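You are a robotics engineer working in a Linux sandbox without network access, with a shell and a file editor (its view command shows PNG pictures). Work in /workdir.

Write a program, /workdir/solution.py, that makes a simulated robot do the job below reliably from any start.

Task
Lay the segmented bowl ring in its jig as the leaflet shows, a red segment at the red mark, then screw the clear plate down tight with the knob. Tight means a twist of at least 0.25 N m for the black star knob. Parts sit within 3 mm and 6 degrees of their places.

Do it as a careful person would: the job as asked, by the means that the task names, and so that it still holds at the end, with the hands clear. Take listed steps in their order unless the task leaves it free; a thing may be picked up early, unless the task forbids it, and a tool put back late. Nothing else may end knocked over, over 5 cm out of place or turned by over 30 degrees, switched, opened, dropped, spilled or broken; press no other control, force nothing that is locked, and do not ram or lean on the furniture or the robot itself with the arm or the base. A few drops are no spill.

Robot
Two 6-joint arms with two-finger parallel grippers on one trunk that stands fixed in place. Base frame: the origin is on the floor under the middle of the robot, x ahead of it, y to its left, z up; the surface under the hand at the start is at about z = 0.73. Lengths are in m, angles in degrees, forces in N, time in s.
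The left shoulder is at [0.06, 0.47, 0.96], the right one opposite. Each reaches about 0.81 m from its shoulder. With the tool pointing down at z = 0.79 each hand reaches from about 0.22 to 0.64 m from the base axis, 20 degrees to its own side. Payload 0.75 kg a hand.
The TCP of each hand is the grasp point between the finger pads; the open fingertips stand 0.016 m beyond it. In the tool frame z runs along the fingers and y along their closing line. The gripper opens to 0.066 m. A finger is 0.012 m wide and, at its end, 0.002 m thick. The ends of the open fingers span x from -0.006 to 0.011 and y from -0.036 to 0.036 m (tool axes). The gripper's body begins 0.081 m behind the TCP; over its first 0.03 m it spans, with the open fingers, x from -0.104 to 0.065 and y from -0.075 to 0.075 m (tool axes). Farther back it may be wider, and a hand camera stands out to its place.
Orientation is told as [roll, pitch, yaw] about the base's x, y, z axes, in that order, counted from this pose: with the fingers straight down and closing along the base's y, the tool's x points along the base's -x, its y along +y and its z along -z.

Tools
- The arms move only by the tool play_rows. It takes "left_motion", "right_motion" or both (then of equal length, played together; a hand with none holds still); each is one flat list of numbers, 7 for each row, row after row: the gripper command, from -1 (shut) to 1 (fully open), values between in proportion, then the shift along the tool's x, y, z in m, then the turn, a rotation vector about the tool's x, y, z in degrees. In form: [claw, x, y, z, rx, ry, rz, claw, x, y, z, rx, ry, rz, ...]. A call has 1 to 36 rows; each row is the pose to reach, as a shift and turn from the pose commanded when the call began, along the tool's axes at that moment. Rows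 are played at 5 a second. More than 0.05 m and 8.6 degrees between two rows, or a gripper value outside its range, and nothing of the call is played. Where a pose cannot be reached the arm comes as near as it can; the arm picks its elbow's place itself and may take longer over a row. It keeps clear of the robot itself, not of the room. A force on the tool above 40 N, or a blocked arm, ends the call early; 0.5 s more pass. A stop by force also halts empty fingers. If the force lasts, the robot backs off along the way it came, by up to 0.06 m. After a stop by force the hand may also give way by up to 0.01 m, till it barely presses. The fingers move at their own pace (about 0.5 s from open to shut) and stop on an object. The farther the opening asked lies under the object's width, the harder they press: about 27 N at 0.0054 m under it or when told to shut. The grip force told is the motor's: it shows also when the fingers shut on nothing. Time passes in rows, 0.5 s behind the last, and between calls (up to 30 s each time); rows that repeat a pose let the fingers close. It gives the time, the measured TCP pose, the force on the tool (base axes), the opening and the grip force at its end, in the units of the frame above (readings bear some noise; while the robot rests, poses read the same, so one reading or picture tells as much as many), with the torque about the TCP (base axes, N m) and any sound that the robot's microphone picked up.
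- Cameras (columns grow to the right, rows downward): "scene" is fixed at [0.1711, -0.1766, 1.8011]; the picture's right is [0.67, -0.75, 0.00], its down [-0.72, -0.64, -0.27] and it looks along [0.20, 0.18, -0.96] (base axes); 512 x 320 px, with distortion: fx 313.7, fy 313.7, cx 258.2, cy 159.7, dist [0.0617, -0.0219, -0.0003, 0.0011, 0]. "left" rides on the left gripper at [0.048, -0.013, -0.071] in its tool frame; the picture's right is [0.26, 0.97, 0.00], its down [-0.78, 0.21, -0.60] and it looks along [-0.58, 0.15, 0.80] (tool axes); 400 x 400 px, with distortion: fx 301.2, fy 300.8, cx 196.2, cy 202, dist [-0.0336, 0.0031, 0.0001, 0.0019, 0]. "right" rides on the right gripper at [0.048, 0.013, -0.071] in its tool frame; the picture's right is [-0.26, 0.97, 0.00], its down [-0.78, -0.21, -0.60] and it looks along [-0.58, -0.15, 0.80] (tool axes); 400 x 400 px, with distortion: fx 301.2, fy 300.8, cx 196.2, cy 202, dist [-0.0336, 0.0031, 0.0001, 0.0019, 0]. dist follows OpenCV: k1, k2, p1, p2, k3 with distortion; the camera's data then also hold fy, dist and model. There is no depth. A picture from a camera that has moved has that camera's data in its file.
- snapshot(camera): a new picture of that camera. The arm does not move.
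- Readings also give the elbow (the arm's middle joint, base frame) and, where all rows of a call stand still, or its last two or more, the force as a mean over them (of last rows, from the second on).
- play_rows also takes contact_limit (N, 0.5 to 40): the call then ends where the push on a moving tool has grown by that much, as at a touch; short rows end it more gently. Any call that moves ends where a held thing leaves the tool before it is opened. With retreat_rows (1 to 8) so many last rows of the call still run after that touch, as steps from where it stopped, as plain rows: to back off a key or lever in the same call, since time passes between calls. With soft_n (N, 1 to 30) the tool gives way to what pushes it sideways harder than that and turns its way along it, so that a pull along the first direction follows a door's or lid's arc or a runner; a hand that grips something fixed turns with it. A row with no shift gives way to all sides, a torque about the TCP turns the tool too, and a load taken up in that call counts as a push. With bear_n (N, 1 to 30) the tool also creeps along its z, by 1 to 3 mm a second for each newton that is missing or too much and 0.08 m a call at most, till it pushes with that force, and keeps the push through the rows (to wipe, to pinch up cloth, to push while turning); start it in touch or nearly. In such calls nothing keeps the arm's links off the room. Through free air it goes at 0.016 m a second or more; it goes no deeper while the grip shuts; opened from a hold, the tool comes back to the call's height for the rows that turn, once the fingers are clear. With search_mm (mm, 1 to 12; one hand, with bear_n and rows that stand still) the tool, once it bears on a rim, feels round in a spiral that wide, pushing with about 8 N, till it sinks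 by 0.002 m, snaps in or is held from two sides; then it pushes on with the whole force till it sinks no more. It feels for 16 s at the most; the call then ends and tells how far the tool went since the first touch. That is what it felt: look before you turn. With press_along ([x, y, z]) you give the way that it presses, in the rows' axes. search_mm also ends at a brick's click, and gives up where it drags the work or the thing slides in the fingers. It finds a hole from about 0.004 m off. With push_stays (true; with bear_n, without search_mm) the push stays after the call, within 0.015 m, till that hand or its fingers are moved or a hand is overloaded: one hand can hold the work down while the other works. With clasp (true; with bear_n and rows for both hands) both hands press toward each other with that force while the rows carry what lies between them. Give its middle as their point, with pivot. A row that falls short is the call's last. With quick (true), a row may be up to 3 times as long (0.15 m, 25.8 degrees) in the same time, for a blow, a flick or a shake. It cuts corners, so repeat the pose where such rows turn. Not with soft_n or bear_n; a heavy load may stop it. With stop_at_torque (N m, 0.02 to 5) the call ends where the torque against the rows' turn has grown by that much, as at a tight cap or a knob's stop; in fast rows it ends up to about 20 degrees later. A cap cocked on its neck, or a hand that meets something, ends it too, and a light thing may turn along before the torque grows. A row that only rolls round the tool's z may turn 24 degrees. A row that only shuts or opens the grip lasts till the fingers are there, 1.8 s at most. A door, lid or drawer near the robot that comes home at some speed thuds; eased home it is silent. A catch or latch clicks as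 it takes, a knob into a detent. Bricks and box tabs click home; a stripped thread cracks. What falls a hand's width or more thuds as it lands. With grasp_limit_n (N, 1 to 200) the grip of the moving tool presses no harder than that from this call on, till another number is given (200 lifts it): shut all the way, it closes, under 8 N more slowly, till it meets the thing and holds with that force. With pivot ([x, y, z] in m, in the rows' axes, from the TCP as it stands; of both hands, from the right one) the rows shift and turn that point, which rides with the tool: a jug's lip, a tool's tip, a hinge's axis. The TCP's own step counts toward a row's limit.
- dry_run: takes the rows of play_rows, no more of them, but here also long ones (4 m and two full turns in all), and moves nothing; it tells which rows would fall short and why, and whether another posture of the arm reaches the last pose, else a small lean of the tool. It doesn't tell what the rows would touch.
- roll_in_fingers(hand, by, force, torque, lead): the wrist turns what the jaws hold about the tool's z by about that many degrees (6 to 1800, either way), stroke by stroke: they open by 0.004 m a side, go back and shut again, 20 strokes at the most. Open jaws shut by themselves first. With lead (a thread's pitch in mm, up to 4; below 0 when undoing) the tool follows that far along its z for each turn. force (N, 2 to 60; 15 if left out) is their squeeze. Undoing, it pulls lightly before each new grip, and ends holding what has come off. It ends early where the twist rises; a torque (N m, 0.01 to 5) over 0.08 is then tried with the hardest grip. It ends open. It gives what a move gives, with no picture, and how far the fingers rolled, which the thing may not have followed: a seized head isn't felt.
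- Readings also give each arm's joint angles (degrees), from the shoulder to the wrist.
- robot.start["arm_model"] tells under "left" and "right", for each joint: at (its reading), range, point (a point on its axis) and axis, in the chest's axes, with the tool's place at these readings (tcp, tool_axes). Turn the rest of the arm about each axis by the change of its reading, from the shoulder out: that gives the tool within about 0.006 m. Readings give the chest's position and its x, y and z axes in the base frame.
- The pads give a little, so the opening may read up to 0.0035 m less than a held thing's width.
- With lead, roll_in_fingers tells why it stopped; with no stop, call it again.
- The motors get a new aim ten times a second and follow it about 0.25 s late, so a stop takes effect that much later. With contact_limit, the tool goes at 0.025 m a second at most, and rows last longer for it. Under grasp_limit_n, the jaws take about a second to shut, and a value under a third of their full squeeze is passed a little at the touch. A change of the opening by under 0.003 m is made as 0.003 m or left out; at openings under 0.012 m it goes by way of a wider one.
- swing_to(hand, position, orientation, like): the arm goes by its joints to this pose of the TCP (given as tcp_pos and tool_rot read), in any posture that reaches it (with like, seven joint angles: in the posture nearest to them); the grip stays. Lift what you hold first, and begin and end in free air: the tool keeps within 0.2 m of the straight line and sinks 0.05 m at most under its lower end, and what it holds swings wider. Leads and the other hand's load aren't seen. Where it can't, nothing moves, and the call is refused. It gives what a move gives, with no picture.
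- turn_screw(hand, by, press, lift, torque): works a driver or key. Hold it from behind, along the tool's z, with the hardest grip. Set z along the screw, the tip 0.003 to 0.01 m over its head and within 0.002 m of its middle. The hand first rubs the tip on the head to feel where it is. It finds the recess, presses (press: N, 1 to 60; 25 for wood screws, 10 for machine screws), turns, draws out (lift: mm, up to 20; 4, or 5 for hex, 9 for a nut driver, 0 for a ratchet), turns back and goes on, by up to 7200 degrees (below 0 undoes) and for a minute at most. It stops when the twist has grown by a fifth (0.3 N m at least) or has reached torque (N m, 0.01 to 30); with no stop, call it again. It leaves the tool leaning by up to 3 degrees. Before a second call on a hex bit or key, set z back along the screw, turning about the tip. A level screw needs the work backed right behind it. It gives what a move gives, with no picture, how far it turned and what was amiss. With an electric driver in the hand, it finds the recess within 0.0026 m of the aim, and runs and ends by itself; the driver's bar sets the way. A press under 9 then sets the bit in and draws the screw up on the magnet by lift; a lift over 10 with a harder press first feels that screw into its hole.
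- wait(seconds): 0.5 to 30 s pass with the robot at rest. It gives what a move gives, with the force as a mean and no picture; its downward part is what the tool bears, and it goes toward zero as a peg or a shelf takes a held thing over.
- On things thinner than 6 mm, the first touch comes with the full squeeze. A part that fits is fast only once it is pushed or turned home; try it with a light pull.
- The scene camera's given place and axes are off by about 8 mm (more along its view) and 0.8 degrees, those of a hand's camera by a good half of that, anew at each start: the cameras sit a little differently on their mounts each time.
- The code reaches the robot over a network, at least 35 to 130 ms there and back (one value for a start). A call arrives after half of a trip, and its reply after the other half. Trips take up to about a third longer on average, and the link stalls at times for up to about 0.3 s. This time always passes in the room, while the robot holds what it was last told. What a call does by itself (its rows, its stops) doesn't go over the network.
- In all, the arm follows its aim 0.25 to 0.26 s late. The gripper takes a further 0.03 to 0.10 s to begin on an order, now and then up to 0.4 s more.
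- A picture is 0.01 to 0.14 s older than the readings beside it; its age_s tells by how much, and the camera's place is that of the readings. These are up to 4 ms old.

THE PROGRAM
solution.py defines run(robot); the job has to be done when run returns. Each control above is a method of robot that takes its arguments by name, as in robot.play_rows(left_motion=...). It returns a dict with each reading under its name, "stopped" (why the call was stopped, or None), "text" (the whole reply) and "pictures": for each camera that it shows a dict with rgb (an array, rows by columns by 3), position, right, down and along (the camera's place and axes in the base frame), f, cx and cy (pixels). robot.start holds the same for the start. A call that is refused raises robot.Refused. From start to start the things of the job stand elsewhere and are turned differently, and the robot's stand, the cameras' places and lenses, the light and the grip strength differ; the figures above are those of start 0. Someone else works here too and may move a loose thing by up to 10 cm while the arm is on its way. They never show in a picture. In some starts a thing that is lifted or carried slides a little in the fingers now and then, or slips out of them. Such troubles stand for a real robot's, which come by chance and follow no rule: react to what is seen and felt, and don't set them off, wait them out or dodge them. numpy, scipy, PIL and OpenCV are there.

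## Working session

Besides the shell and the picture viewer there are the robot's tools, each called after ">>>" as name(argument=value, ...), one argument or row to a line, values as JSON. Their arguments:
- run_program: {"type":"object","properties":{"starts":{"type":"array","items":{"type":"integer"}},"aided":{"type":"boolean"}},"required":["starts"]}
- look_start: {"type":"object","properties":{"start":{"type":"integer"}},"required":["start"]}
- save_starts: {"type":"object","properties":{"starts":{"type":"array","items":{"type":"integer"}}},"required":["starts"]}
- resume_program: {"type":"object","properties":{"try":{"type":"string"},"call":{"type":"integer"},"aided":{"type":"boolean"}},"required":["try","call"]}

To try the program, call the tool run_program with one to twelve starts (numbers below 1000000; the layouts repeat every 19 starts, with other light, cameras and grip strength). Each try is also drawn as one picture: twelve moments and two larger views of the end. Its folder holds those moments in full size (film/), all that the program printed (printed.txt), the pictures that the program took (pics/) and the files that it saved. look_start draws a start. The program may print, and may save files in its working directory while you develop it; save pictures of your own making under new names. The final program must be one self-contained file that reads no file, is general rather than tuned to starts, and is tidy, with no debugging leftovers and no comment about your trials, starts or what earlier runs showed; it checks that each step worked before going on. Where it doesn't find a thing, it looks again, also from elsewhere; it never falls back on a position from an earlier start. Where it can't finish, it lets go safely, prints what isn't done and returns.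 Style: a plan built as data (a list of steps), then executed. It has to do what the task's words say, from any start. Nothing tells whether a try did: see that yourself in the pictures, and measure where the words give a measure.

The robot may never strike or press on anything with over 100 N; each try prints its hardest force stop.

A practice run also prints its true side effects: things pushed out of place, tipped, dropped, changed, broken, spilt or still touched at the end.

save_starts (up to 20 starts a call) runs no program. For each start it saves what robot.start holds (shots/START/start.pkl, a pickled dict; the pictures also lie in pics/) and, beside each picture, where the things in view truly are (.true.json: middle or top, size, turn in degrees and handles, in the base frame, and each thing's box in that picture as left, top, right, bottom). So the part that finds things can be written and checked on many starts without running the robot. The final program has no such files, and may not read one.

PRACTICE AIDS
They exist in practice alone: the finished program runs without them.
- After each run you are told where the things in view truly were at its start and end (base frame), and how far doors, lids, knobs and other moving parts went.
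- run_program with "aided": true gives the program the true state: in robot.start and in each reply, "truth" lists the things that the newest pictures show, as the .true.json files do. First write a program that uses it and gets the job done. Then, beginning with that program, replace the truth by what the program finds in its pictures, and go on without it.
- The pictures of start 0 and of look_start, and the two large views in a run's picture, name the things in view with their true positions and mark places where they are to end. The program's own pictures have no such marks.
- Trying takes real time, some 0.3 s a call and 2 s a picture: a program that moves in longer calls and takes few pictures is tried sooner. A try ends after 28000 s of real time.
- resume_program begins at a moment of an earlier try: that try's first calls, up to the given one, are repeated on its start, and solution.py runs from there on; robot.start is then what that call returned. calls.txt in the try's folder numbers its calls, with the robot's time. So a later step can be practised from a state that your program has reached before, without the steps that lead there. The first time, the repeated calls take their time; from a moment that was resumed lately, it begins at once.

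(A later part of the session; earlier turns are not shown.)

```bash
cd /workdir && ls && ls src dev && wc -l src/*.py
```

```text
build.sh
dev
pics
runs
shots
solution.py
src
start0
dev:
a.png
b.png
cams004.pkl
col.pkl
e10.py
e2.py
e3.py
e4.py
e5.py
e6.py
e7.py
e8.py
e9.py
ed.py
explib.py
fit2.py
fit3.py
fit4.py
fit5.py
fit6.py
fit7.py
fit8.py
fitjig.py
geo.py
kin.py
lay.py
logger.py
lv.py
mont.py
poses005.pkl
resume.py
sheet.py
sm.py
state.py
t1.py
t10.py
t11.py
t12.py
t2.py
t3.py
t4.py
t5.py
t6.py
t7.py
t8.py
t9.py

src:
10_geometry.py
20_vision.py
30_kinematics.py
40_bench.py
50_arm.py
60_planning.py
70_job.py
  192 src/10_geometry.py
  347 src/20_vision.py
   95 src/30_kinematics.py
  111 src/40_bench.py
  203 src/50_arm.py
  178 src/60_planning.py
  387 src/70_job.py
 1513 total
```

```bash
cd /workdir && cat src/70_job.py
```

```text
# ---------------------------------------------------------------- the job

LOOKOUTS = [(-0.13, 0.09), (-0.11, 0.33), (0.08, 0.29), (-0.02, 0.2), (0.0, 0.45), (0.2, 0.33), (-0.2, 0.0)]


class Job:
    def __init__(self, robot):
        self.bench = Bench()
        self.arms = [Arm(robot, side, self.bench) for side in ("right", "left")]

    def other(self, arm):
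        return self.arms[arm is self.arms[0]]

    def look_at(self, arm, point, distance, choose=None):
        """A picture of point from the steepest vantage that is near at hand, or None if there is none."""
        def plain(q, slant):
            return slant + 0.1 * abs(q - arm.q).max()

        vantages = list(arm.vantages(np.r_[point, 0][:3], distance))
        if not vantages:
            return None
        self.other(arm).park()
        arm.travel(min(vantages, key=lambda vantage: (choose or plain)(*vantage))[0])
        return arm.look()

    def find_jig(self):
        """Find the jig roughly: from where the hands are, else from a row of other places."""
        places = [None] + [(x, y) for x in (0, -0.12) for y in (0, -0.18, 0.18)]
        for place, arm in product(places, self.arms):
            view = arm.look() if place is None else self.look_at(arm, place, 0.3)
            if view:
                frame, score, marked = spot_jig(view, (0, 0), 0.36, 0)
                fit = fit_body(view, jig_edges, frame, spread(4 * DEG, 20 * MM), (12, 8, 6, 4, 3, 2))
                if score > 0.4 and marked and fit.hits > 120 and fit.share > 0.7:
                    jig = arm.cal.jig @ frame
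                    for each in self.arms:
                        each.cal = Calibration(each.side, each.cal.told_mount, jig)
                    return
        raise Trouble("the jig was not found")

    def calibrate(self, side):
        """Look at the jig from varied postures till the arm's errors are known."""
        arm, tried = self.arms[side == "left"], []

        def novel(q, slant):
            apart = min((np.linalg.norm((q - old) * [2, 1, 1, 1.5, 1.5, 0.5]) for old in tried), default=0)
            return 0.5 * slant + 3 * max(slant - 40 * DEG, 0) - apart

        for distance in (0.28, 0.22, 0.26, 0.2) * 3:
            view = self.look_at(arm, (0, 0, RIM_TOP), distance, novel)
            if view is None:
                continue
            tried.append(arm.q)
            in_tool = View(view.picture, arm.cal.told_mount)
            fingers = fit_body(in_tool, finger_edges(arm.opening), arm.cal.told_mount @ inverse(arm.cal.mount),
                               spread(0.5 * DEG, 5 * MM), (30, 20, 10, 5, 3, 2))
            if fingers.share > 0.7:
                arm.cal.add_fingers(fingers)
            guess, _, marked = spot_jig(view, (0, 0), 0.16, 0)
            guess = guess if marked else shift(*guess[:3, 3])
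            fit = fit_body(view, jig_edges, guess, spread(4 * DEG, 20 * MM), (12, 8, 6, 4, 3, 2))
            if fit.hits > 120 and fit.share > 0.7 and abs(heading(fit.frame)) < 14 * DEG:
                arm.cal.add_sighting(arm.q, fit, view.frame)
                arm.cal.solve()
            if len(arm.cal.sightings) >= 7:
                return
        if len(arm.cal.sightings) < 4:
            raise Trouble(f"the {arm.side} arm could not be calibrated")

    def inspect(self, arm, point, distance=0.3, models=(UPRIGHT, FLAT_PLATE, STANDING_KNOB)):
        view = self.look_at(arm, point, distance)
        if view:
            if arm.bench_hue is None:
                arm.bench_hue = view.bench_hue = bench_hue(view)
            self.bench.mark_bare(view)
            self.bench.take_stock(view, point, 0.22, models)

    def survey(self, side):
        for x, y in LOOKOUTS[:3]:
            self.inspect(self.arms[side == "left"], (x, y if side == "left" else -y))

    def search(self, kind):
        """Loose parts of a kind; if none is known, look over the bench till one shows."""
        points = [(x, y * side) for x, y in LOOKOUTS for side in (-1, 1)]
        for distance, point in product((0.3, 0.22), points):
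            if self.bench.loose(kind):
                break
            self.inspect(self.nearest_arm(point), point, distance)
        if not self.bench.loose(kind):
            raise Trouble(f"no loose {kind} part was found")
        return self.bench.loose(kind)

    def nearest_arm(self, point):
        return min(self.arms, key=lambda arm: np.linalg.norm(carry(arm.cal.jig, np.r_[point, 0][:3]) - SHOULDERS[arm.side]))

    # ------------------------------------------------------------ taking and letting go

    def pick(self, arm, thing, grasp):
        """Take a loose thing and lift it."""
        thing.failures.append((arm, grasp))
        self.other(arm).park()
        arm.jaws = WIDE_OPEN
        arm.travel(arm.offset_joints(arm.cal.joints(thing.frame @ grasp.tool), UP * 45 * MM))
        view, believed = arm.look(), thing.frame
        if thing not in self.bench.take_stock(view, thing.place, 0.13, [thing.model]):
            self.bench.things = [other for other in self.bench.things if other is not thing]
            self.inspect(arm, thing.place[:2])
            raise Trouble(f"the {thing.kind} part was not where it had been")
        thing.frame = aligned(thing.frame, believed, thing.model.period)
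        target = thing.frame @ grasp.tool
        if np.linalg.norm(thing.place - believed[:3, 3]) > 12 * MM or not arm.reaches(target, SPARE / 2):
            raise Trouble(f"the {thing.kind} part lies otherwise than it seemed")
        arm.jaws = grasp.opening
        arm.glide(target, UP * 30 * MM)
        arm.glide(target, UP * 19 * MM)
        arm.glide(target, UP * 0, free=False)
        if arm.tool[2, 3] - target[2, 3] > 4.5 * MM:
            raise Trouble(f"the fingers did not get down beside the {thing.kind} part")
        arm.grip(SHUT)
        centred = grasp.tool.copy()
        centred[:3, 3] += centred[:3, :3] @ (carry(inverse(target), arm.tool[:3, 3]) * [1, 0, 1])
        arm.thing, arm.in_hand, thing.state = thing, inverse(centred), "held"
        if abs(arm.opening - grasp.width) > 3.5 * MM:
            self.let_go(arm, grasp.opening, "loose")
            raise Trouble(f"the {thing.kind} part did not come between the fingers as it should")
        arm.rise(32 * MM)
        self.check_hold(arm, arm.look())
        thing.failures.clear()

    def check_hold(self, arm, view):
        """Measure how the held thing lies between the fingers. Tells whether it could be made out."""
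        if arm.opening < 12 * MM:
            raise Trouble(f"the {arm.thing.kind} part slipped out")
        in_tool = View(view.picture, arm.cal.mount)
        fingers = [Solid(corners) for corners in both_fingers(FINGER, arm.opening + MM)]
        down = np.r_[0, 0, 0, -arm.tool[2, :3]] * [1, 1, 1, 1, 0, 1]
        prior = spread((0.6 * DEG, 1.2 * DEG, 0.6 * DEG), (1.2 * MM, 0.5 * MM, MM)) + np.outer(down, down) * (2 * MM) ** 2
        best = None
        for slid, looseness in [(0, 1), (3 * MM, 2), (6 * MM, 4), (0, 16)]:
            fit = fit_body(in_tool, arm.thing.model.edges_of, nudged(arm.in_hand, down * slid), prior * looseness,
                           (11, 8, 6, 6), fingers)
            best = fit if best is None or fit.share > best.share + 0.15 else best
            if best.share > 0.7:
                break
        if best.share > 0.5:
            arm.in_hand = best.frame
        return best.share > 0.5

    def let_go(self, arm, opening, state):
        thing = arm.thing
        thing.frame, thing.state = arm.tool @ arm.in_hand, state
        arm.thing = None
        arm.grip(opening)
        arm.rise(38 * MM)

    def put_down(self, arm, frame):
        """Stand the held thing on the bench at frame."""
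        thing, opening = arm.thing, min(arm.opening + 14 * MM, WIDE_OPEN)
        arm.travel(arm.offset_joints(arm.cal.joints(frame @ inverse(arm.in_hand)), UP * 38 * MM))
        self.check_hold(arm, arm.look())
        arm.glide(frame @ inverse(arm.in_hand), UP * 10 * MM)
        arm.glide(frame @ inverse(arm.in_hand), UP * -MM, free=False)
        self.let_go(arm, opening, "loose")
        thing.frame = frame

    def fetch(self, kind, wanted):
        """Get a part of a kind into a hand by one of the wanted (cost, arm, grasp); returns that arm.

        Where no part lies so that it can be taken that way, one is first set down so that it can.
        """
        if not wanted:
            raise Trouble(f"no arm reaches the place of the {kind} part")
        for _ in range(3):
            things = self.search(kind)
            plan = direct_pick(self.bench, things, wanted, wanted[0][0] + REGRASP_COST)
            detour = None if plan else staging(self.bench, things, self.arms, wanted)
            if detour is None:
                plan = plan or direct_pick(self.bench, things, wanted, np.inf)
                if plan is None:
                    raise Trouble(f"no {kind} part can be grasped")
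                self.pick(*plan)
                return plan[0]
            self.pick(*detour[:3])
            self.put_down(detour[0], detour[3])
        raise Trouble(f"the {kind} part could not be brought within reach")

    def sight_jig(self, arm, view):
        """Where the jig shows in a close picture; the arm's calibration learns from it too."""
        blockers = [STUD, *self.bench.blockers()]
        if arm.thing:
            blockers += [solid.at(arm.tool @ arm.in_hand) for solid in arm.thing.model.shape[-1:]]
        fit = fit_body(view, jig_edges, np.eye(4), spread(0.5 * DEG, 2 * MM), (7, 5, 3, 2), blockers)
        if fit.hits > 40 and fit.share > 0.6:
            arm.cal.add_sighting(arm.q, fit, view.frame)
            arm.cal.solve()
            view.frame = arm.tool @ arm.cal.mount
            fit = fit_body(view, jig_edges, np.eye(4), spread(0.12 * DEG, 0.6 * MM), (3, 2), blockers)
            return fit.frame
        return np.eye(4)

    # ------------------------------------------------------------ the ring

    def lay(self, colour, slot):
        """Put a segment of that colour into its slot."""
        arm = self.fetch(colour, ways_to_lay(self.bench, self.arms, slot))
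        thing = arm.thing
        if not any(self.insert(arm, slot) for _ in range(3)):
            raise Trouble(f"the {colour} segment does not go into its slot")
        self.let_go(arm, SEG_WIDTH + 11 * MM, "fitted")
        arm.grip(55 * MM)
        view = arm.look()
        thing.frame = slot_pose(slot)
        jig = self.sight_jig(arm, view)
        fit = fit_body(view, segment_edges, jig @ slot_pose(slot), spread(2 * DEG, 2 * MM), (12, 8, 5, 3, 3), self.bench.blockers(thing))
        debug("   seated", fit.hits, round(fit.share, 2), gap(inverse(jig @ slot_pose(slot)) @ fit.frame, np.eye(4)) / np.r_[[DEG] * 3, [MM] * 3])

    def insert(self, arm, slot):
        """Lower the held segment into its slot. Tells whether it got to the bottom."""
        def approach():
            found = seating(arm, inverse(arm.in_hand), slot, clearance, np.arange(-4, 5, 2) * DEG, SPARE / 2)
            if found is None:
                raise Trouble(f"the {arm.thing.kind} segment cannot be laid as it is held")
            return *found, entry_offset(slot, found[0])

        outward, sideways, clearance = -slot_pose(slot)[:3, 1], slot_pose(slot)[:3, 0], self.bench.terrain(2 * MM)
        tilt, target, entry = approach()
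        arm.travel(arm.offset_joints(arm.cal.joints(target), entry + UP * 34 * MM))
        view = arm.look()
        if not self.check_hold(arm, view):
            raise Trouble(f"the {arm.thing.kind} segment cannot be made out between the fingers")
        jig = self.sight_jig(arm, view)
        tilt, target, entry = approach()
        target = jig @ target
        arm.glide(target, entry + UP * 26 * MM)
        arm.glide(target, entry + UP * 9 * MM, free=not slot % 2)
        wedged = outward * max(SEG_HEIGHT * np.sin(tilt) - 2.3 * MM, 0) * (slot % 2)
        if slot % 2:
            arm.glide(target, wedged + UP * 8 * MM, free=False)
        arm.glide(target, wedged, UP * -MM, free=False)
        debug(f"slot {slot} {arm.side} tilt {tilt / DEG:.0f} left", gap(arm.tool, target)[3:] / MM)
        for size in (1.5 * MM, 3 * MM):
            if arm.tool[2, 3] - target[2, 3] > 2.8 * MM:
                arm.glide(target, *(way * size - UP * MM for way in (-outward, sideways, outward, -sideways, -outward, 0)), free=False)
                debug("  wiggled", gap(arm.tool, target)[3:] / MM)
        down = arm.tool[2, 3] - target[2, 3] < 2.8 * MM
        if not down:
            arm.rise(30 * MM)
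        return down

    # ------------------------------------------------------------ the clamp

    def onto_stud(self, arm, height, share):
        """Bring the held thing's hole over the stud and down to that height.

        Its heading lies that share of the way along the arm's sweep. Returns the jig's pose and the rest of the sweep.
        """
        yaws = sweep(arm, inverse(arm.in_hand), height, 0)
        if len(yaws) < 4:
            raise Trouble(f"the {arm.thing.kind} cannot be brought to the stud as it is held")
        yaws = yaws[round(share * len(yaws)):]
        frame, tip = on_stud(height, yaws[0]), UP * (STUD_TOP - height)
        arm.travel(arm.offset_joints(arm.cal.joints(frame @ inverse(arm.in_hand)), tip + UP * 26 * MM))
        for lift in (18 * MM, 11 * MM):
            arm.glide(frame @ inverse(arm.in_hand), tip + UP * lift)
            view = arm.look()
            if not self.check_hold(arm, view):
                raise Trouble(f"the {arm.thing.kind} cannot be made out between the fingers")
            jig = self.sight_jig(arm, view)
        target = jig @ frame @ inverse(arm.in_hand)
        arm.glide(target, tip + UP * 7 * MM)
        arm.glide(target, tip + UP * 4 * MM)
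        debug("over", gap(arm.tool, target)[3:] / MM - tip / MM)
        for size in (0, 2 * MM, 3.5 * MM):
            circle = star(size, 0, 0, 8)[:8 if size else 0]
            arm.glide(target, *(circle + tip - UP * 7 * MM), tip - UP * 7 * MM, free=False)
            if size == 0 and height < KNOB_END:
                arm.glide(target, UP * 12 * MM, UP * -MM, free=False)
            view = arm.look()
            self.check_hold(arm, view)
            miss = gap(inverse(self.sight_jig(arm, view)) @ arm.tool @ arm.in_hand, frame)[3:]
            debug("in", gap(arm.tool, target)[3:] / MM, miss / MM)
            if np.linalg.norm(miss[:2]) < 2.2 * MM and miss[2] < 2.2 * MM:
                return jig, yaws
        raise Trouble(f"the {arm.thing.kind} does not go onto the stud")

    def lay_plate(self):
        arm = self.fetch("plate", ways_to_centre(self.arms, FLAT_PLATE, RING_TOP))
        self.onto_stud(arm, RING_TOP, 0.5)
        self.let_go(arm, 56 * MM, "fitted")

    def twist(self, arm, poses):
        """Turn the knob through the tool's poses. Tells whether it met the tightening torque."""
        try:
            arm.follow([arm.cal.joints(tool) for tool in poses], free=False, stop_at_torque=TIGHT)
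        except Stopped:
            if "torque" not in str(arm.reply["stopped"]):
                raise
            return True
        return False

    def start_knob(self):
        """Set the knob on the stud and give it its first turn."""
        arm = self.fetch("knob", ways_to_centre(self.arms, STANDING_KNOB, KNOB_START))
        jig, yaws = self.onto_stud(arm, KNOB_START, 0.1)
        self.twist(arm, [jig @ on_stud(KNOB_START - 3 * MM, yaw) @ inverse(arm.in_hand) for yaw in yaws[:-1]])
        self.let_go(arm, 56 * MM, "fitted")

    def screw_down(self):
        """Turn the knob stroke by stroke till a fresh, slow stroke meets the tightening torque at once."""
        arm, tool, yaws = way_to_screw(self.arms)
        debug("screw", arm.side, np.arccos(-tool[2, 2]) / DEG, np.ptp(yaws) / DEG)
        self.other(arm).park()
        arm.jaws = 56 * MM
        arm.travel(arm.offset_joints(arm.cal.joints(on_stud(KNOB_START, yaws[0]) @ tool), UP * 32 * MM))
        height, snug = KNOB_START, False
        arm.glide(on_stud(height, yaws[0]) @ tool, UP * 18 * MM)
        arm.glide(on_stud(height, yaws[0]) @ tool, UP * 0, free=False)
        for _ in range(int(10 * 2 * np.pi / np.ptp(yaws))):
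            arm.grip(SHUT)
            if abs(arm.opening - 2 * KNOB_RADIUS) > 3.5 * MM:
                raise Trouble("the knob is not on the stud")
            start = heading(arm.tool @ inverse(tool))
            stroke = np.arange(yaws[0], yaws[-1], -(1 if snug else 6) * DEG)
            met = self.twist(arm, [on_stud(height - 2 * MM, yaw) @ tool for yaw in stroke])
            turned = (start + 10 * DEG - heading(arm.tool @ inverse(tool))) % (2 * np.pi) - 10 * DEG
            debug("stroke", met, round(turned / DEG, 1), (arm.tool @ inverse(tool))[:3, 3] / MM, arm.reply[arm.side + "_wrist_torque"], arm.opening)
            arm.grip(52 * MM)
            if met and snug and turned < 20 * DEG:
                arm.rise(35 * MM)
                return
            height, snug = max(height - PITCH * turned / (2 * np.pi), KNOB_END), met
            back = np.linspace(start - turned, start, int(turned / (7 * DEG)) + 2)[1:-1]
            arm.follow([arm.cal.joints(on_stud(height, yaw) @ tool) for yaw in [*back, yaws[0]]], free=False)
        raise Trouble("the knob does not get tight")

    # ------------------------------------------------------------ getting out of trouble

    def recover(self):
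        """Lift the hands out of touch and empty them."""
        for arm in self.arms:
            if arm.cal.sightings and carry(arm.tool, FINGERTIP)[2] < 0.09:
                arm.rise(40 * MM)
            if arm.thing:
                if arm.opening < 12 * MM:
                    debug("LOST", arm.thing.kind)
                    self.bench.things.remove(arm.thing)
                    arm.thing = None
                    arm.grip(WIDE_OPEN)
                    self.look_at(arm, (0, 0), 0.25)
                else:
                    self.put_down(arm, set_aside(self.bench, arm))

    def attempt(self, action, *arguments):
        for _ in range(TRIES):
            try:
                return action(self, *arguments)
            except Trouble as trouble:
                print("Trying again:", trouble)
                self.recover()
        raise Trouble("too many tries failed")


TRIES = 6
PLAN = [
    ("find the jig", Job.find_jig),
    *[step for side in ("right", "left") for step in [(f"calibrate the {side} arm", Job.calibrate, side),
                                                      (f"survey the {side} half of the bench", Job.survey, side)]],
    *[(f"lay a {colour} segment in slot {slot}", Job.lay, colour, slot)
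      for colour, slots in [("red", (0, 4, 8)), ("dark", (6, 2, 10)), ("pale", (7, 5, 9, 3, 11, 1))] for slot in slots],
    ("lay the plate on the ring", Job.lay_plate),
    ("start the knob on the stud", Job.start_knob),
    ("screw the knob down tight", Job.screw_down),
]


def run(robot):
    job = Job(robot)
    for index, (title, *step) in enumerate(PLAN):
        try:
            job.attempt(*step)
        except Trouble as trouble:
            print(f"Gave up ({trouble}). Not done:", "; ".join(title for title, *_ in PLAN[index:]))
            break
    for arm in job.arms:
        arm.park()
```

```bash
cd /workdir && cat src/50*.py
```

```text
# ---------------------------------------------------------------- the arms

def cloud(corners, pitch):
    """Points spread along all lines between the corners of a body."""
    lines = corners[np.array(list(combinations(range(len(corners)), 2)))]
    points = along(lines, int(np.ptp(corners, axis=0).max() / pitch) + 2, 0)[0]
    return points[np.unique(np.round(points / (pitch / 2)), axis=0, return_index=True)[1]]


FINGER_POINTS = np.r_[FINGER, cloud(FINGER, 5 * MM), KNUCKLE]
BODY_POINTS = np.concatenate([cloud(block(*spans).corners, 14 * MM) for spans in [
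    ((-30, 30), (-78, 78), (-115, -78)), ((25, 72), (-35, 35), (-110, -60)),
    ((-112, -30), (-30, 30), (-135, -93)), ((-45, 45), (-45, 45), (-240, -115))]])
WIDE_OPEN, SHUT = 66 * MM, 0.0
HEADROOM, TRUNK_FRONT, TRUNK_TOP = 0.46, 0.18, 0.849


@cache
def hand_points(opening):
    return np.concatenate([*both_fingers(FINGER_POINTS, opening), BODY_POINTS])


HAND_HULL = hand_points(WIDE_OPEN)[::3]


def rates(function, q):
    """How the pose that function gives changes with each joint."""
    here = function(q)
    return np.stack([gap(function(q + step), here) / 1e-5 for step in np.eye(6) * 1e-5], axis=1)


class Arm:
    """One arm with its gripper and camera.

    Friction leaves each joint short of its command, by an amount that depends on the way it last
    moved. The arm learns these lags as it goes and adds them to its commands.
    """
    ONSET = np.array([0.15, 0.05, 0.5, 1, 1, 1]) * DEG
    LEARNING = np.array([0.3, 0.6, 0.25, 0.15, 0.15, 0.15])

    def __init__(self, robot, side, bench):
        self.robot, self.side, self.bench = robot, side, bench
        self.read(robot.start)
        self.command, self.in_step, self.jaws = self.q, False, WIDE_OPEN
        self.lag = np.array([[0.14, 3.0, 0.7, 0.3, 0.25, 0.3], [-0.17, 0.3, -0.05, -0.3, -0.3, -0.3]]) * DEG
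        self.thing, self.in_hand, self.bench_hue = None, None, None
        mount = inverse(read_tool(side, robot.start)) @ camera_pose(robot.start["pictures"][side])
        self.cal = Calibration(side, mount, shift(0.45, 0, BENCH_Z))

    @property
    def tool(self):
        return self.cal.tool(self.q)

    def fused(self, q, doubt, tool):
        """Joint angles refined by a reading of the tool's pose, which has more digits."""
        weight = 1 / np.r_[[0.05 * DEG] * 3, [0.1 * MM] * 3]
        slopes = rates(lambda q: forward(self.side, q), q) * weight[:, None]
        pull = slopes.T @ (weight * gap(tool, forward(self.side, q)))
        return q + np.linalg.solve(slopes.T @ slopes + np.eye(6) / doubt ** 2, pull)

    def read(self, reply):
        q = np.delete(reply[self.side + "_joint angles"], 2) * DEG * JOINT_SENSE[self.side]
        self.q = self.fused(q, 0.1 * DEG, read_tool(self.side, reply))
        self.opening = reply[self.side + "_grip_width"]
        self.reply = reply

    def look(self):
        picture = self.robot.snapshot(camera=self.side)["pictures"][self.side]
        self.q = self.fused(self.q, 0.1 * DEG, camera_pose(picture) @ inverse(self.cal.told_mount))
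        view = View(picture, self.tool @ self.cal.mount, self.bench_hue)
        view.cover_fingers(self.tool, self.opening, 4 if self.cal.sightings else 20)
        return view

    def points(self):
        """Points on the hand and on what it holds, in the tool's frame."""
        load = [carry(self.in_hand, cloud(solid.corners, 10 * MM)) for solid in self.thing.model.shape] if self.thing else []
        return np.concatenate([hand_points(round(max(self.opening, self.jaws), 3)), *load])

    def reaches(self, tool, spare=0):
        """Whether the joints allow this pose, with the hand under the shelf and off the robot's body."""
        if not within_limits(self.cal.joints(tool), spare) or carry(tool, [0, 0, -HAND])[2] > HEADROOM:
            return False
        points = carry(self.cal.jig @ tool, HAND_HULL)
        on_trunk = (points[:, 0] < TRUNK_FRONT) & (points[:, 2] < TRUNK_TOP)
        return not (on_trunk | (np.linalg.norm((points - SHOULDERS[self.side])[:, :2], axis=1) < 0.11)).any()

    def wrist_reach(self, q):
        return np.linalg.norm((carry(forward(self.side, q), [0, 0, -HAND]) - SHOULDERS[self.side])[:2])

    def lag_scale(self, q):
        """The shoulder's lag grows with the load on it."""
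        return np.array([1, max(self.wrist_reach(q), 0.3) / 0.55, 1, 1, 1, 1])

    def swing(self, q):
        """Go to q by the joints; this also brings the robot's command in step with ours."""
        tool = forward(self.side, q)
        self.read(self.robot.swing_to(
            hand=self.side, position=tool[:3, 3].tolist(),
            orientation=Rotation.from_matrix((tool @ DOWN)[:3, :3]).as_euler("xyz", degrees=True).tolist(),
            like=np.insert(q * JOINT_SENSE[self.side] / DEG, 2, 0).tolist()))
        self.command, self.in_step = q, True

    def play(self, commands, **options):
        """Play joint commands as rows."""
        queue, last = [], self.command
        for command in commands:
            step = abs(gap(forward(self.side, command), forward(self.side, last)))
            count = int(max(np.linalg.norm(step[:3]) / (7.5 * DEG), np.linalg.norm(step[3:]) / 0.043)) + 1
            queue += list(np.linspace(last, command, count + 1)[1:])
            last = command
        while queue:
            batch, queue = queue[:36], queue[36:]
            origin = inverse(forward(self.side, self.command))
            steps = [gap(origin @ forward(self.side, command), np.eye(4)) for command in batch]
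            rows = [[2 * self.jaws / WIDE_OPEN - 1, *step[3:], *step[:3] / DEG] for step in steps]
            self.read(self.robot.play_rows(**{self.side + "_motion": np.ravel(rows).tolist()}, **options))
            self.command = batch[-1]
            stop = self.reply["stopped"] or next((key for key in self.reply if "out of reach" in key or "would meet" in key), None)
            if stop:
                self.command, self.in_step = self.q, False
                raise Stopped(f"the {self.side} arm stopped: {stop}")

    def follow(self, path, free=True, **options):
        """Lead the joints along path. Unless the way is free, nothing is learnt from where they end."""
        commands, at, way = [], self.q, np.zeros(6)
        for q in path:
            way, at = np.clip(way + (q - at) / self.ONSET, -1, 1), q
            shares = np.array([1 - way, 1 + way]) / 2
            commands.append(q - (shares * self.lag).sum(axis=0) * self.lag_scale(q))
        self.play(commands + commands[-1:], **options)
        if free:
            surprise = np.clip((self.q - at) / self.lag_scale(at), -DEG, DEG)
            self.lag += self.LEARNING * surprise * shares / (shares ** 2).sum(axis=0)

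    def move(self, target, **options):
        """Go straight to target."""
        start = self.tool
        step = gap(target, start)
        count = int(max(np.linalg.norm(step[3:]) / (12 * MM), np.linalg.norm(step[:3]) / (4 * DEG))) + 1
        path = [self.cal.joints(nudged(start, step * share)) for share in np.linspace(0, 1, count + 1)[1:]]
        self.follow([np.clip(q, JOINT_LOW - SPARE, JOINT_HIGH + SPARE) for q in path], **options)

    def offset_joints(self, q, offset):
        """Joint angles that shift the fingertips by offset from where q has them, with the wrist as in q."""
        def tip(q):
            return self.cal.tool(q) @ shift(*FINGERTIP)

        goal, q = tip(q)[:3, 3] + offset, q.copy()
        for _ in range(3):
            q[:3] += np.linalg.solve(rates(tip, q)[3:, :3], goal - tip(q)[:3, 3])
        return np.clip(q, JOINT_LOW - SPARE, JOINT_HIGH + SPARE)

    def glide(self, target, *offsets, **options):
        """Go through offsets from target. The wrist, whose play is the worst, keeps the angles it has at target."""
        final, path = self.cal.joints(target), [self.q]
        if not within_limits(final, SPARE):
            raise Trouble(f"the {self.side} arm does not reach its aim")
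        for offset in offsets:
            q = self.offset_joints(final, offset)
            count = int(np.linalg.norm(gap(self.cal.tool(q), self.cal.tool(path[-1]))[3:]) / (6 * MM)) + 1
            path += list(np.linspace(path[-1], q, count + 1)[1:])
        self.follow(path[1:], **options)

    def rise(self, height):
        """Go straight up, out of touch with things."""
        self.follow([self.offset_joints(self.q, UP * share * height) for share in (0.1, 0.25, 0.5, 0.75, 1)])

    def travel(self, goal):
        """Go to the joint angles goal, lifting the arm over whatever is in the way."""
        clearance, points = self.bench.terrain(14 * MM, floor=HUB_TOP), self.points()
        margin = 12 * MM if len(self.cal.sightings) > 3 else 60 * MM
        if not self.in_step:
            self.swing(self.command)
        way = gap(self.cal.tool(goal), self.tool)
        count = int(max(abs(goal - self.q).max() / (5.5 * DEG), np.linalg.norm(way[3:]) / 0.025)) + 2
        path = self.q + (goal - self.q) * (0.5 - 0.5 * np.cos(np.linspace(0, np.pi, count + 2)))[:, None]
        lifts = np.zeros(len(path))
        for k, q in enumerate(path):
            while lifts[k] < 40 * DEG and clearance(carry(self.cal.tool(q - [0, lifts[k], 0, 0, 0, 0]), points)) < margin:
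                lifts[k] += 0.5 * DEG
        path[:, 1] -= maximum_filter1d(lifts, 3)
        self.follow([*path, goal])

    def grip(self, opening):
        self.jaws = opening
        self.play([self.command] * 3)

    def park(self):
        goal = backward(self.side, shift(0.28, SHOULDERS[self.side][1], 0.99) @ DOWN)
        if abs(goal - self.q).max() > 8 * DEG:
            self.travel(goal) if self.in_step or self.cal.sightings else self.swing(goal)

    def vantages(self, point, distance):
        """Joint angles from which the camera looks at point, each with how far it is from a close, steep view."""
        sight = unit(self.cal.mount[:3, :3] @ [0, -0.1, 1])
        clearance, points = self.bench.terrain(14 * MM), self.points()
        for yaw, lean, farther in product(np.arange(0, 360, 12) * DEG, np.arange(-18, 43, 12) * DEG, (1, 1.35)):
            attitude = turn(2, yaw) @ turn(1, lean) @ DOWN
            tool = shift(*point) @ attitude @ shift(*(-distance * farther * sight - self.cal.mount[:3, 3]))
            if self.reaches(tool) and clearance(carry(tool, points)) > 25 * MM:
                yield self.cal.joints(tool), np.arccos(-carry(attitude, sight)[2]) + farther - 1
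```

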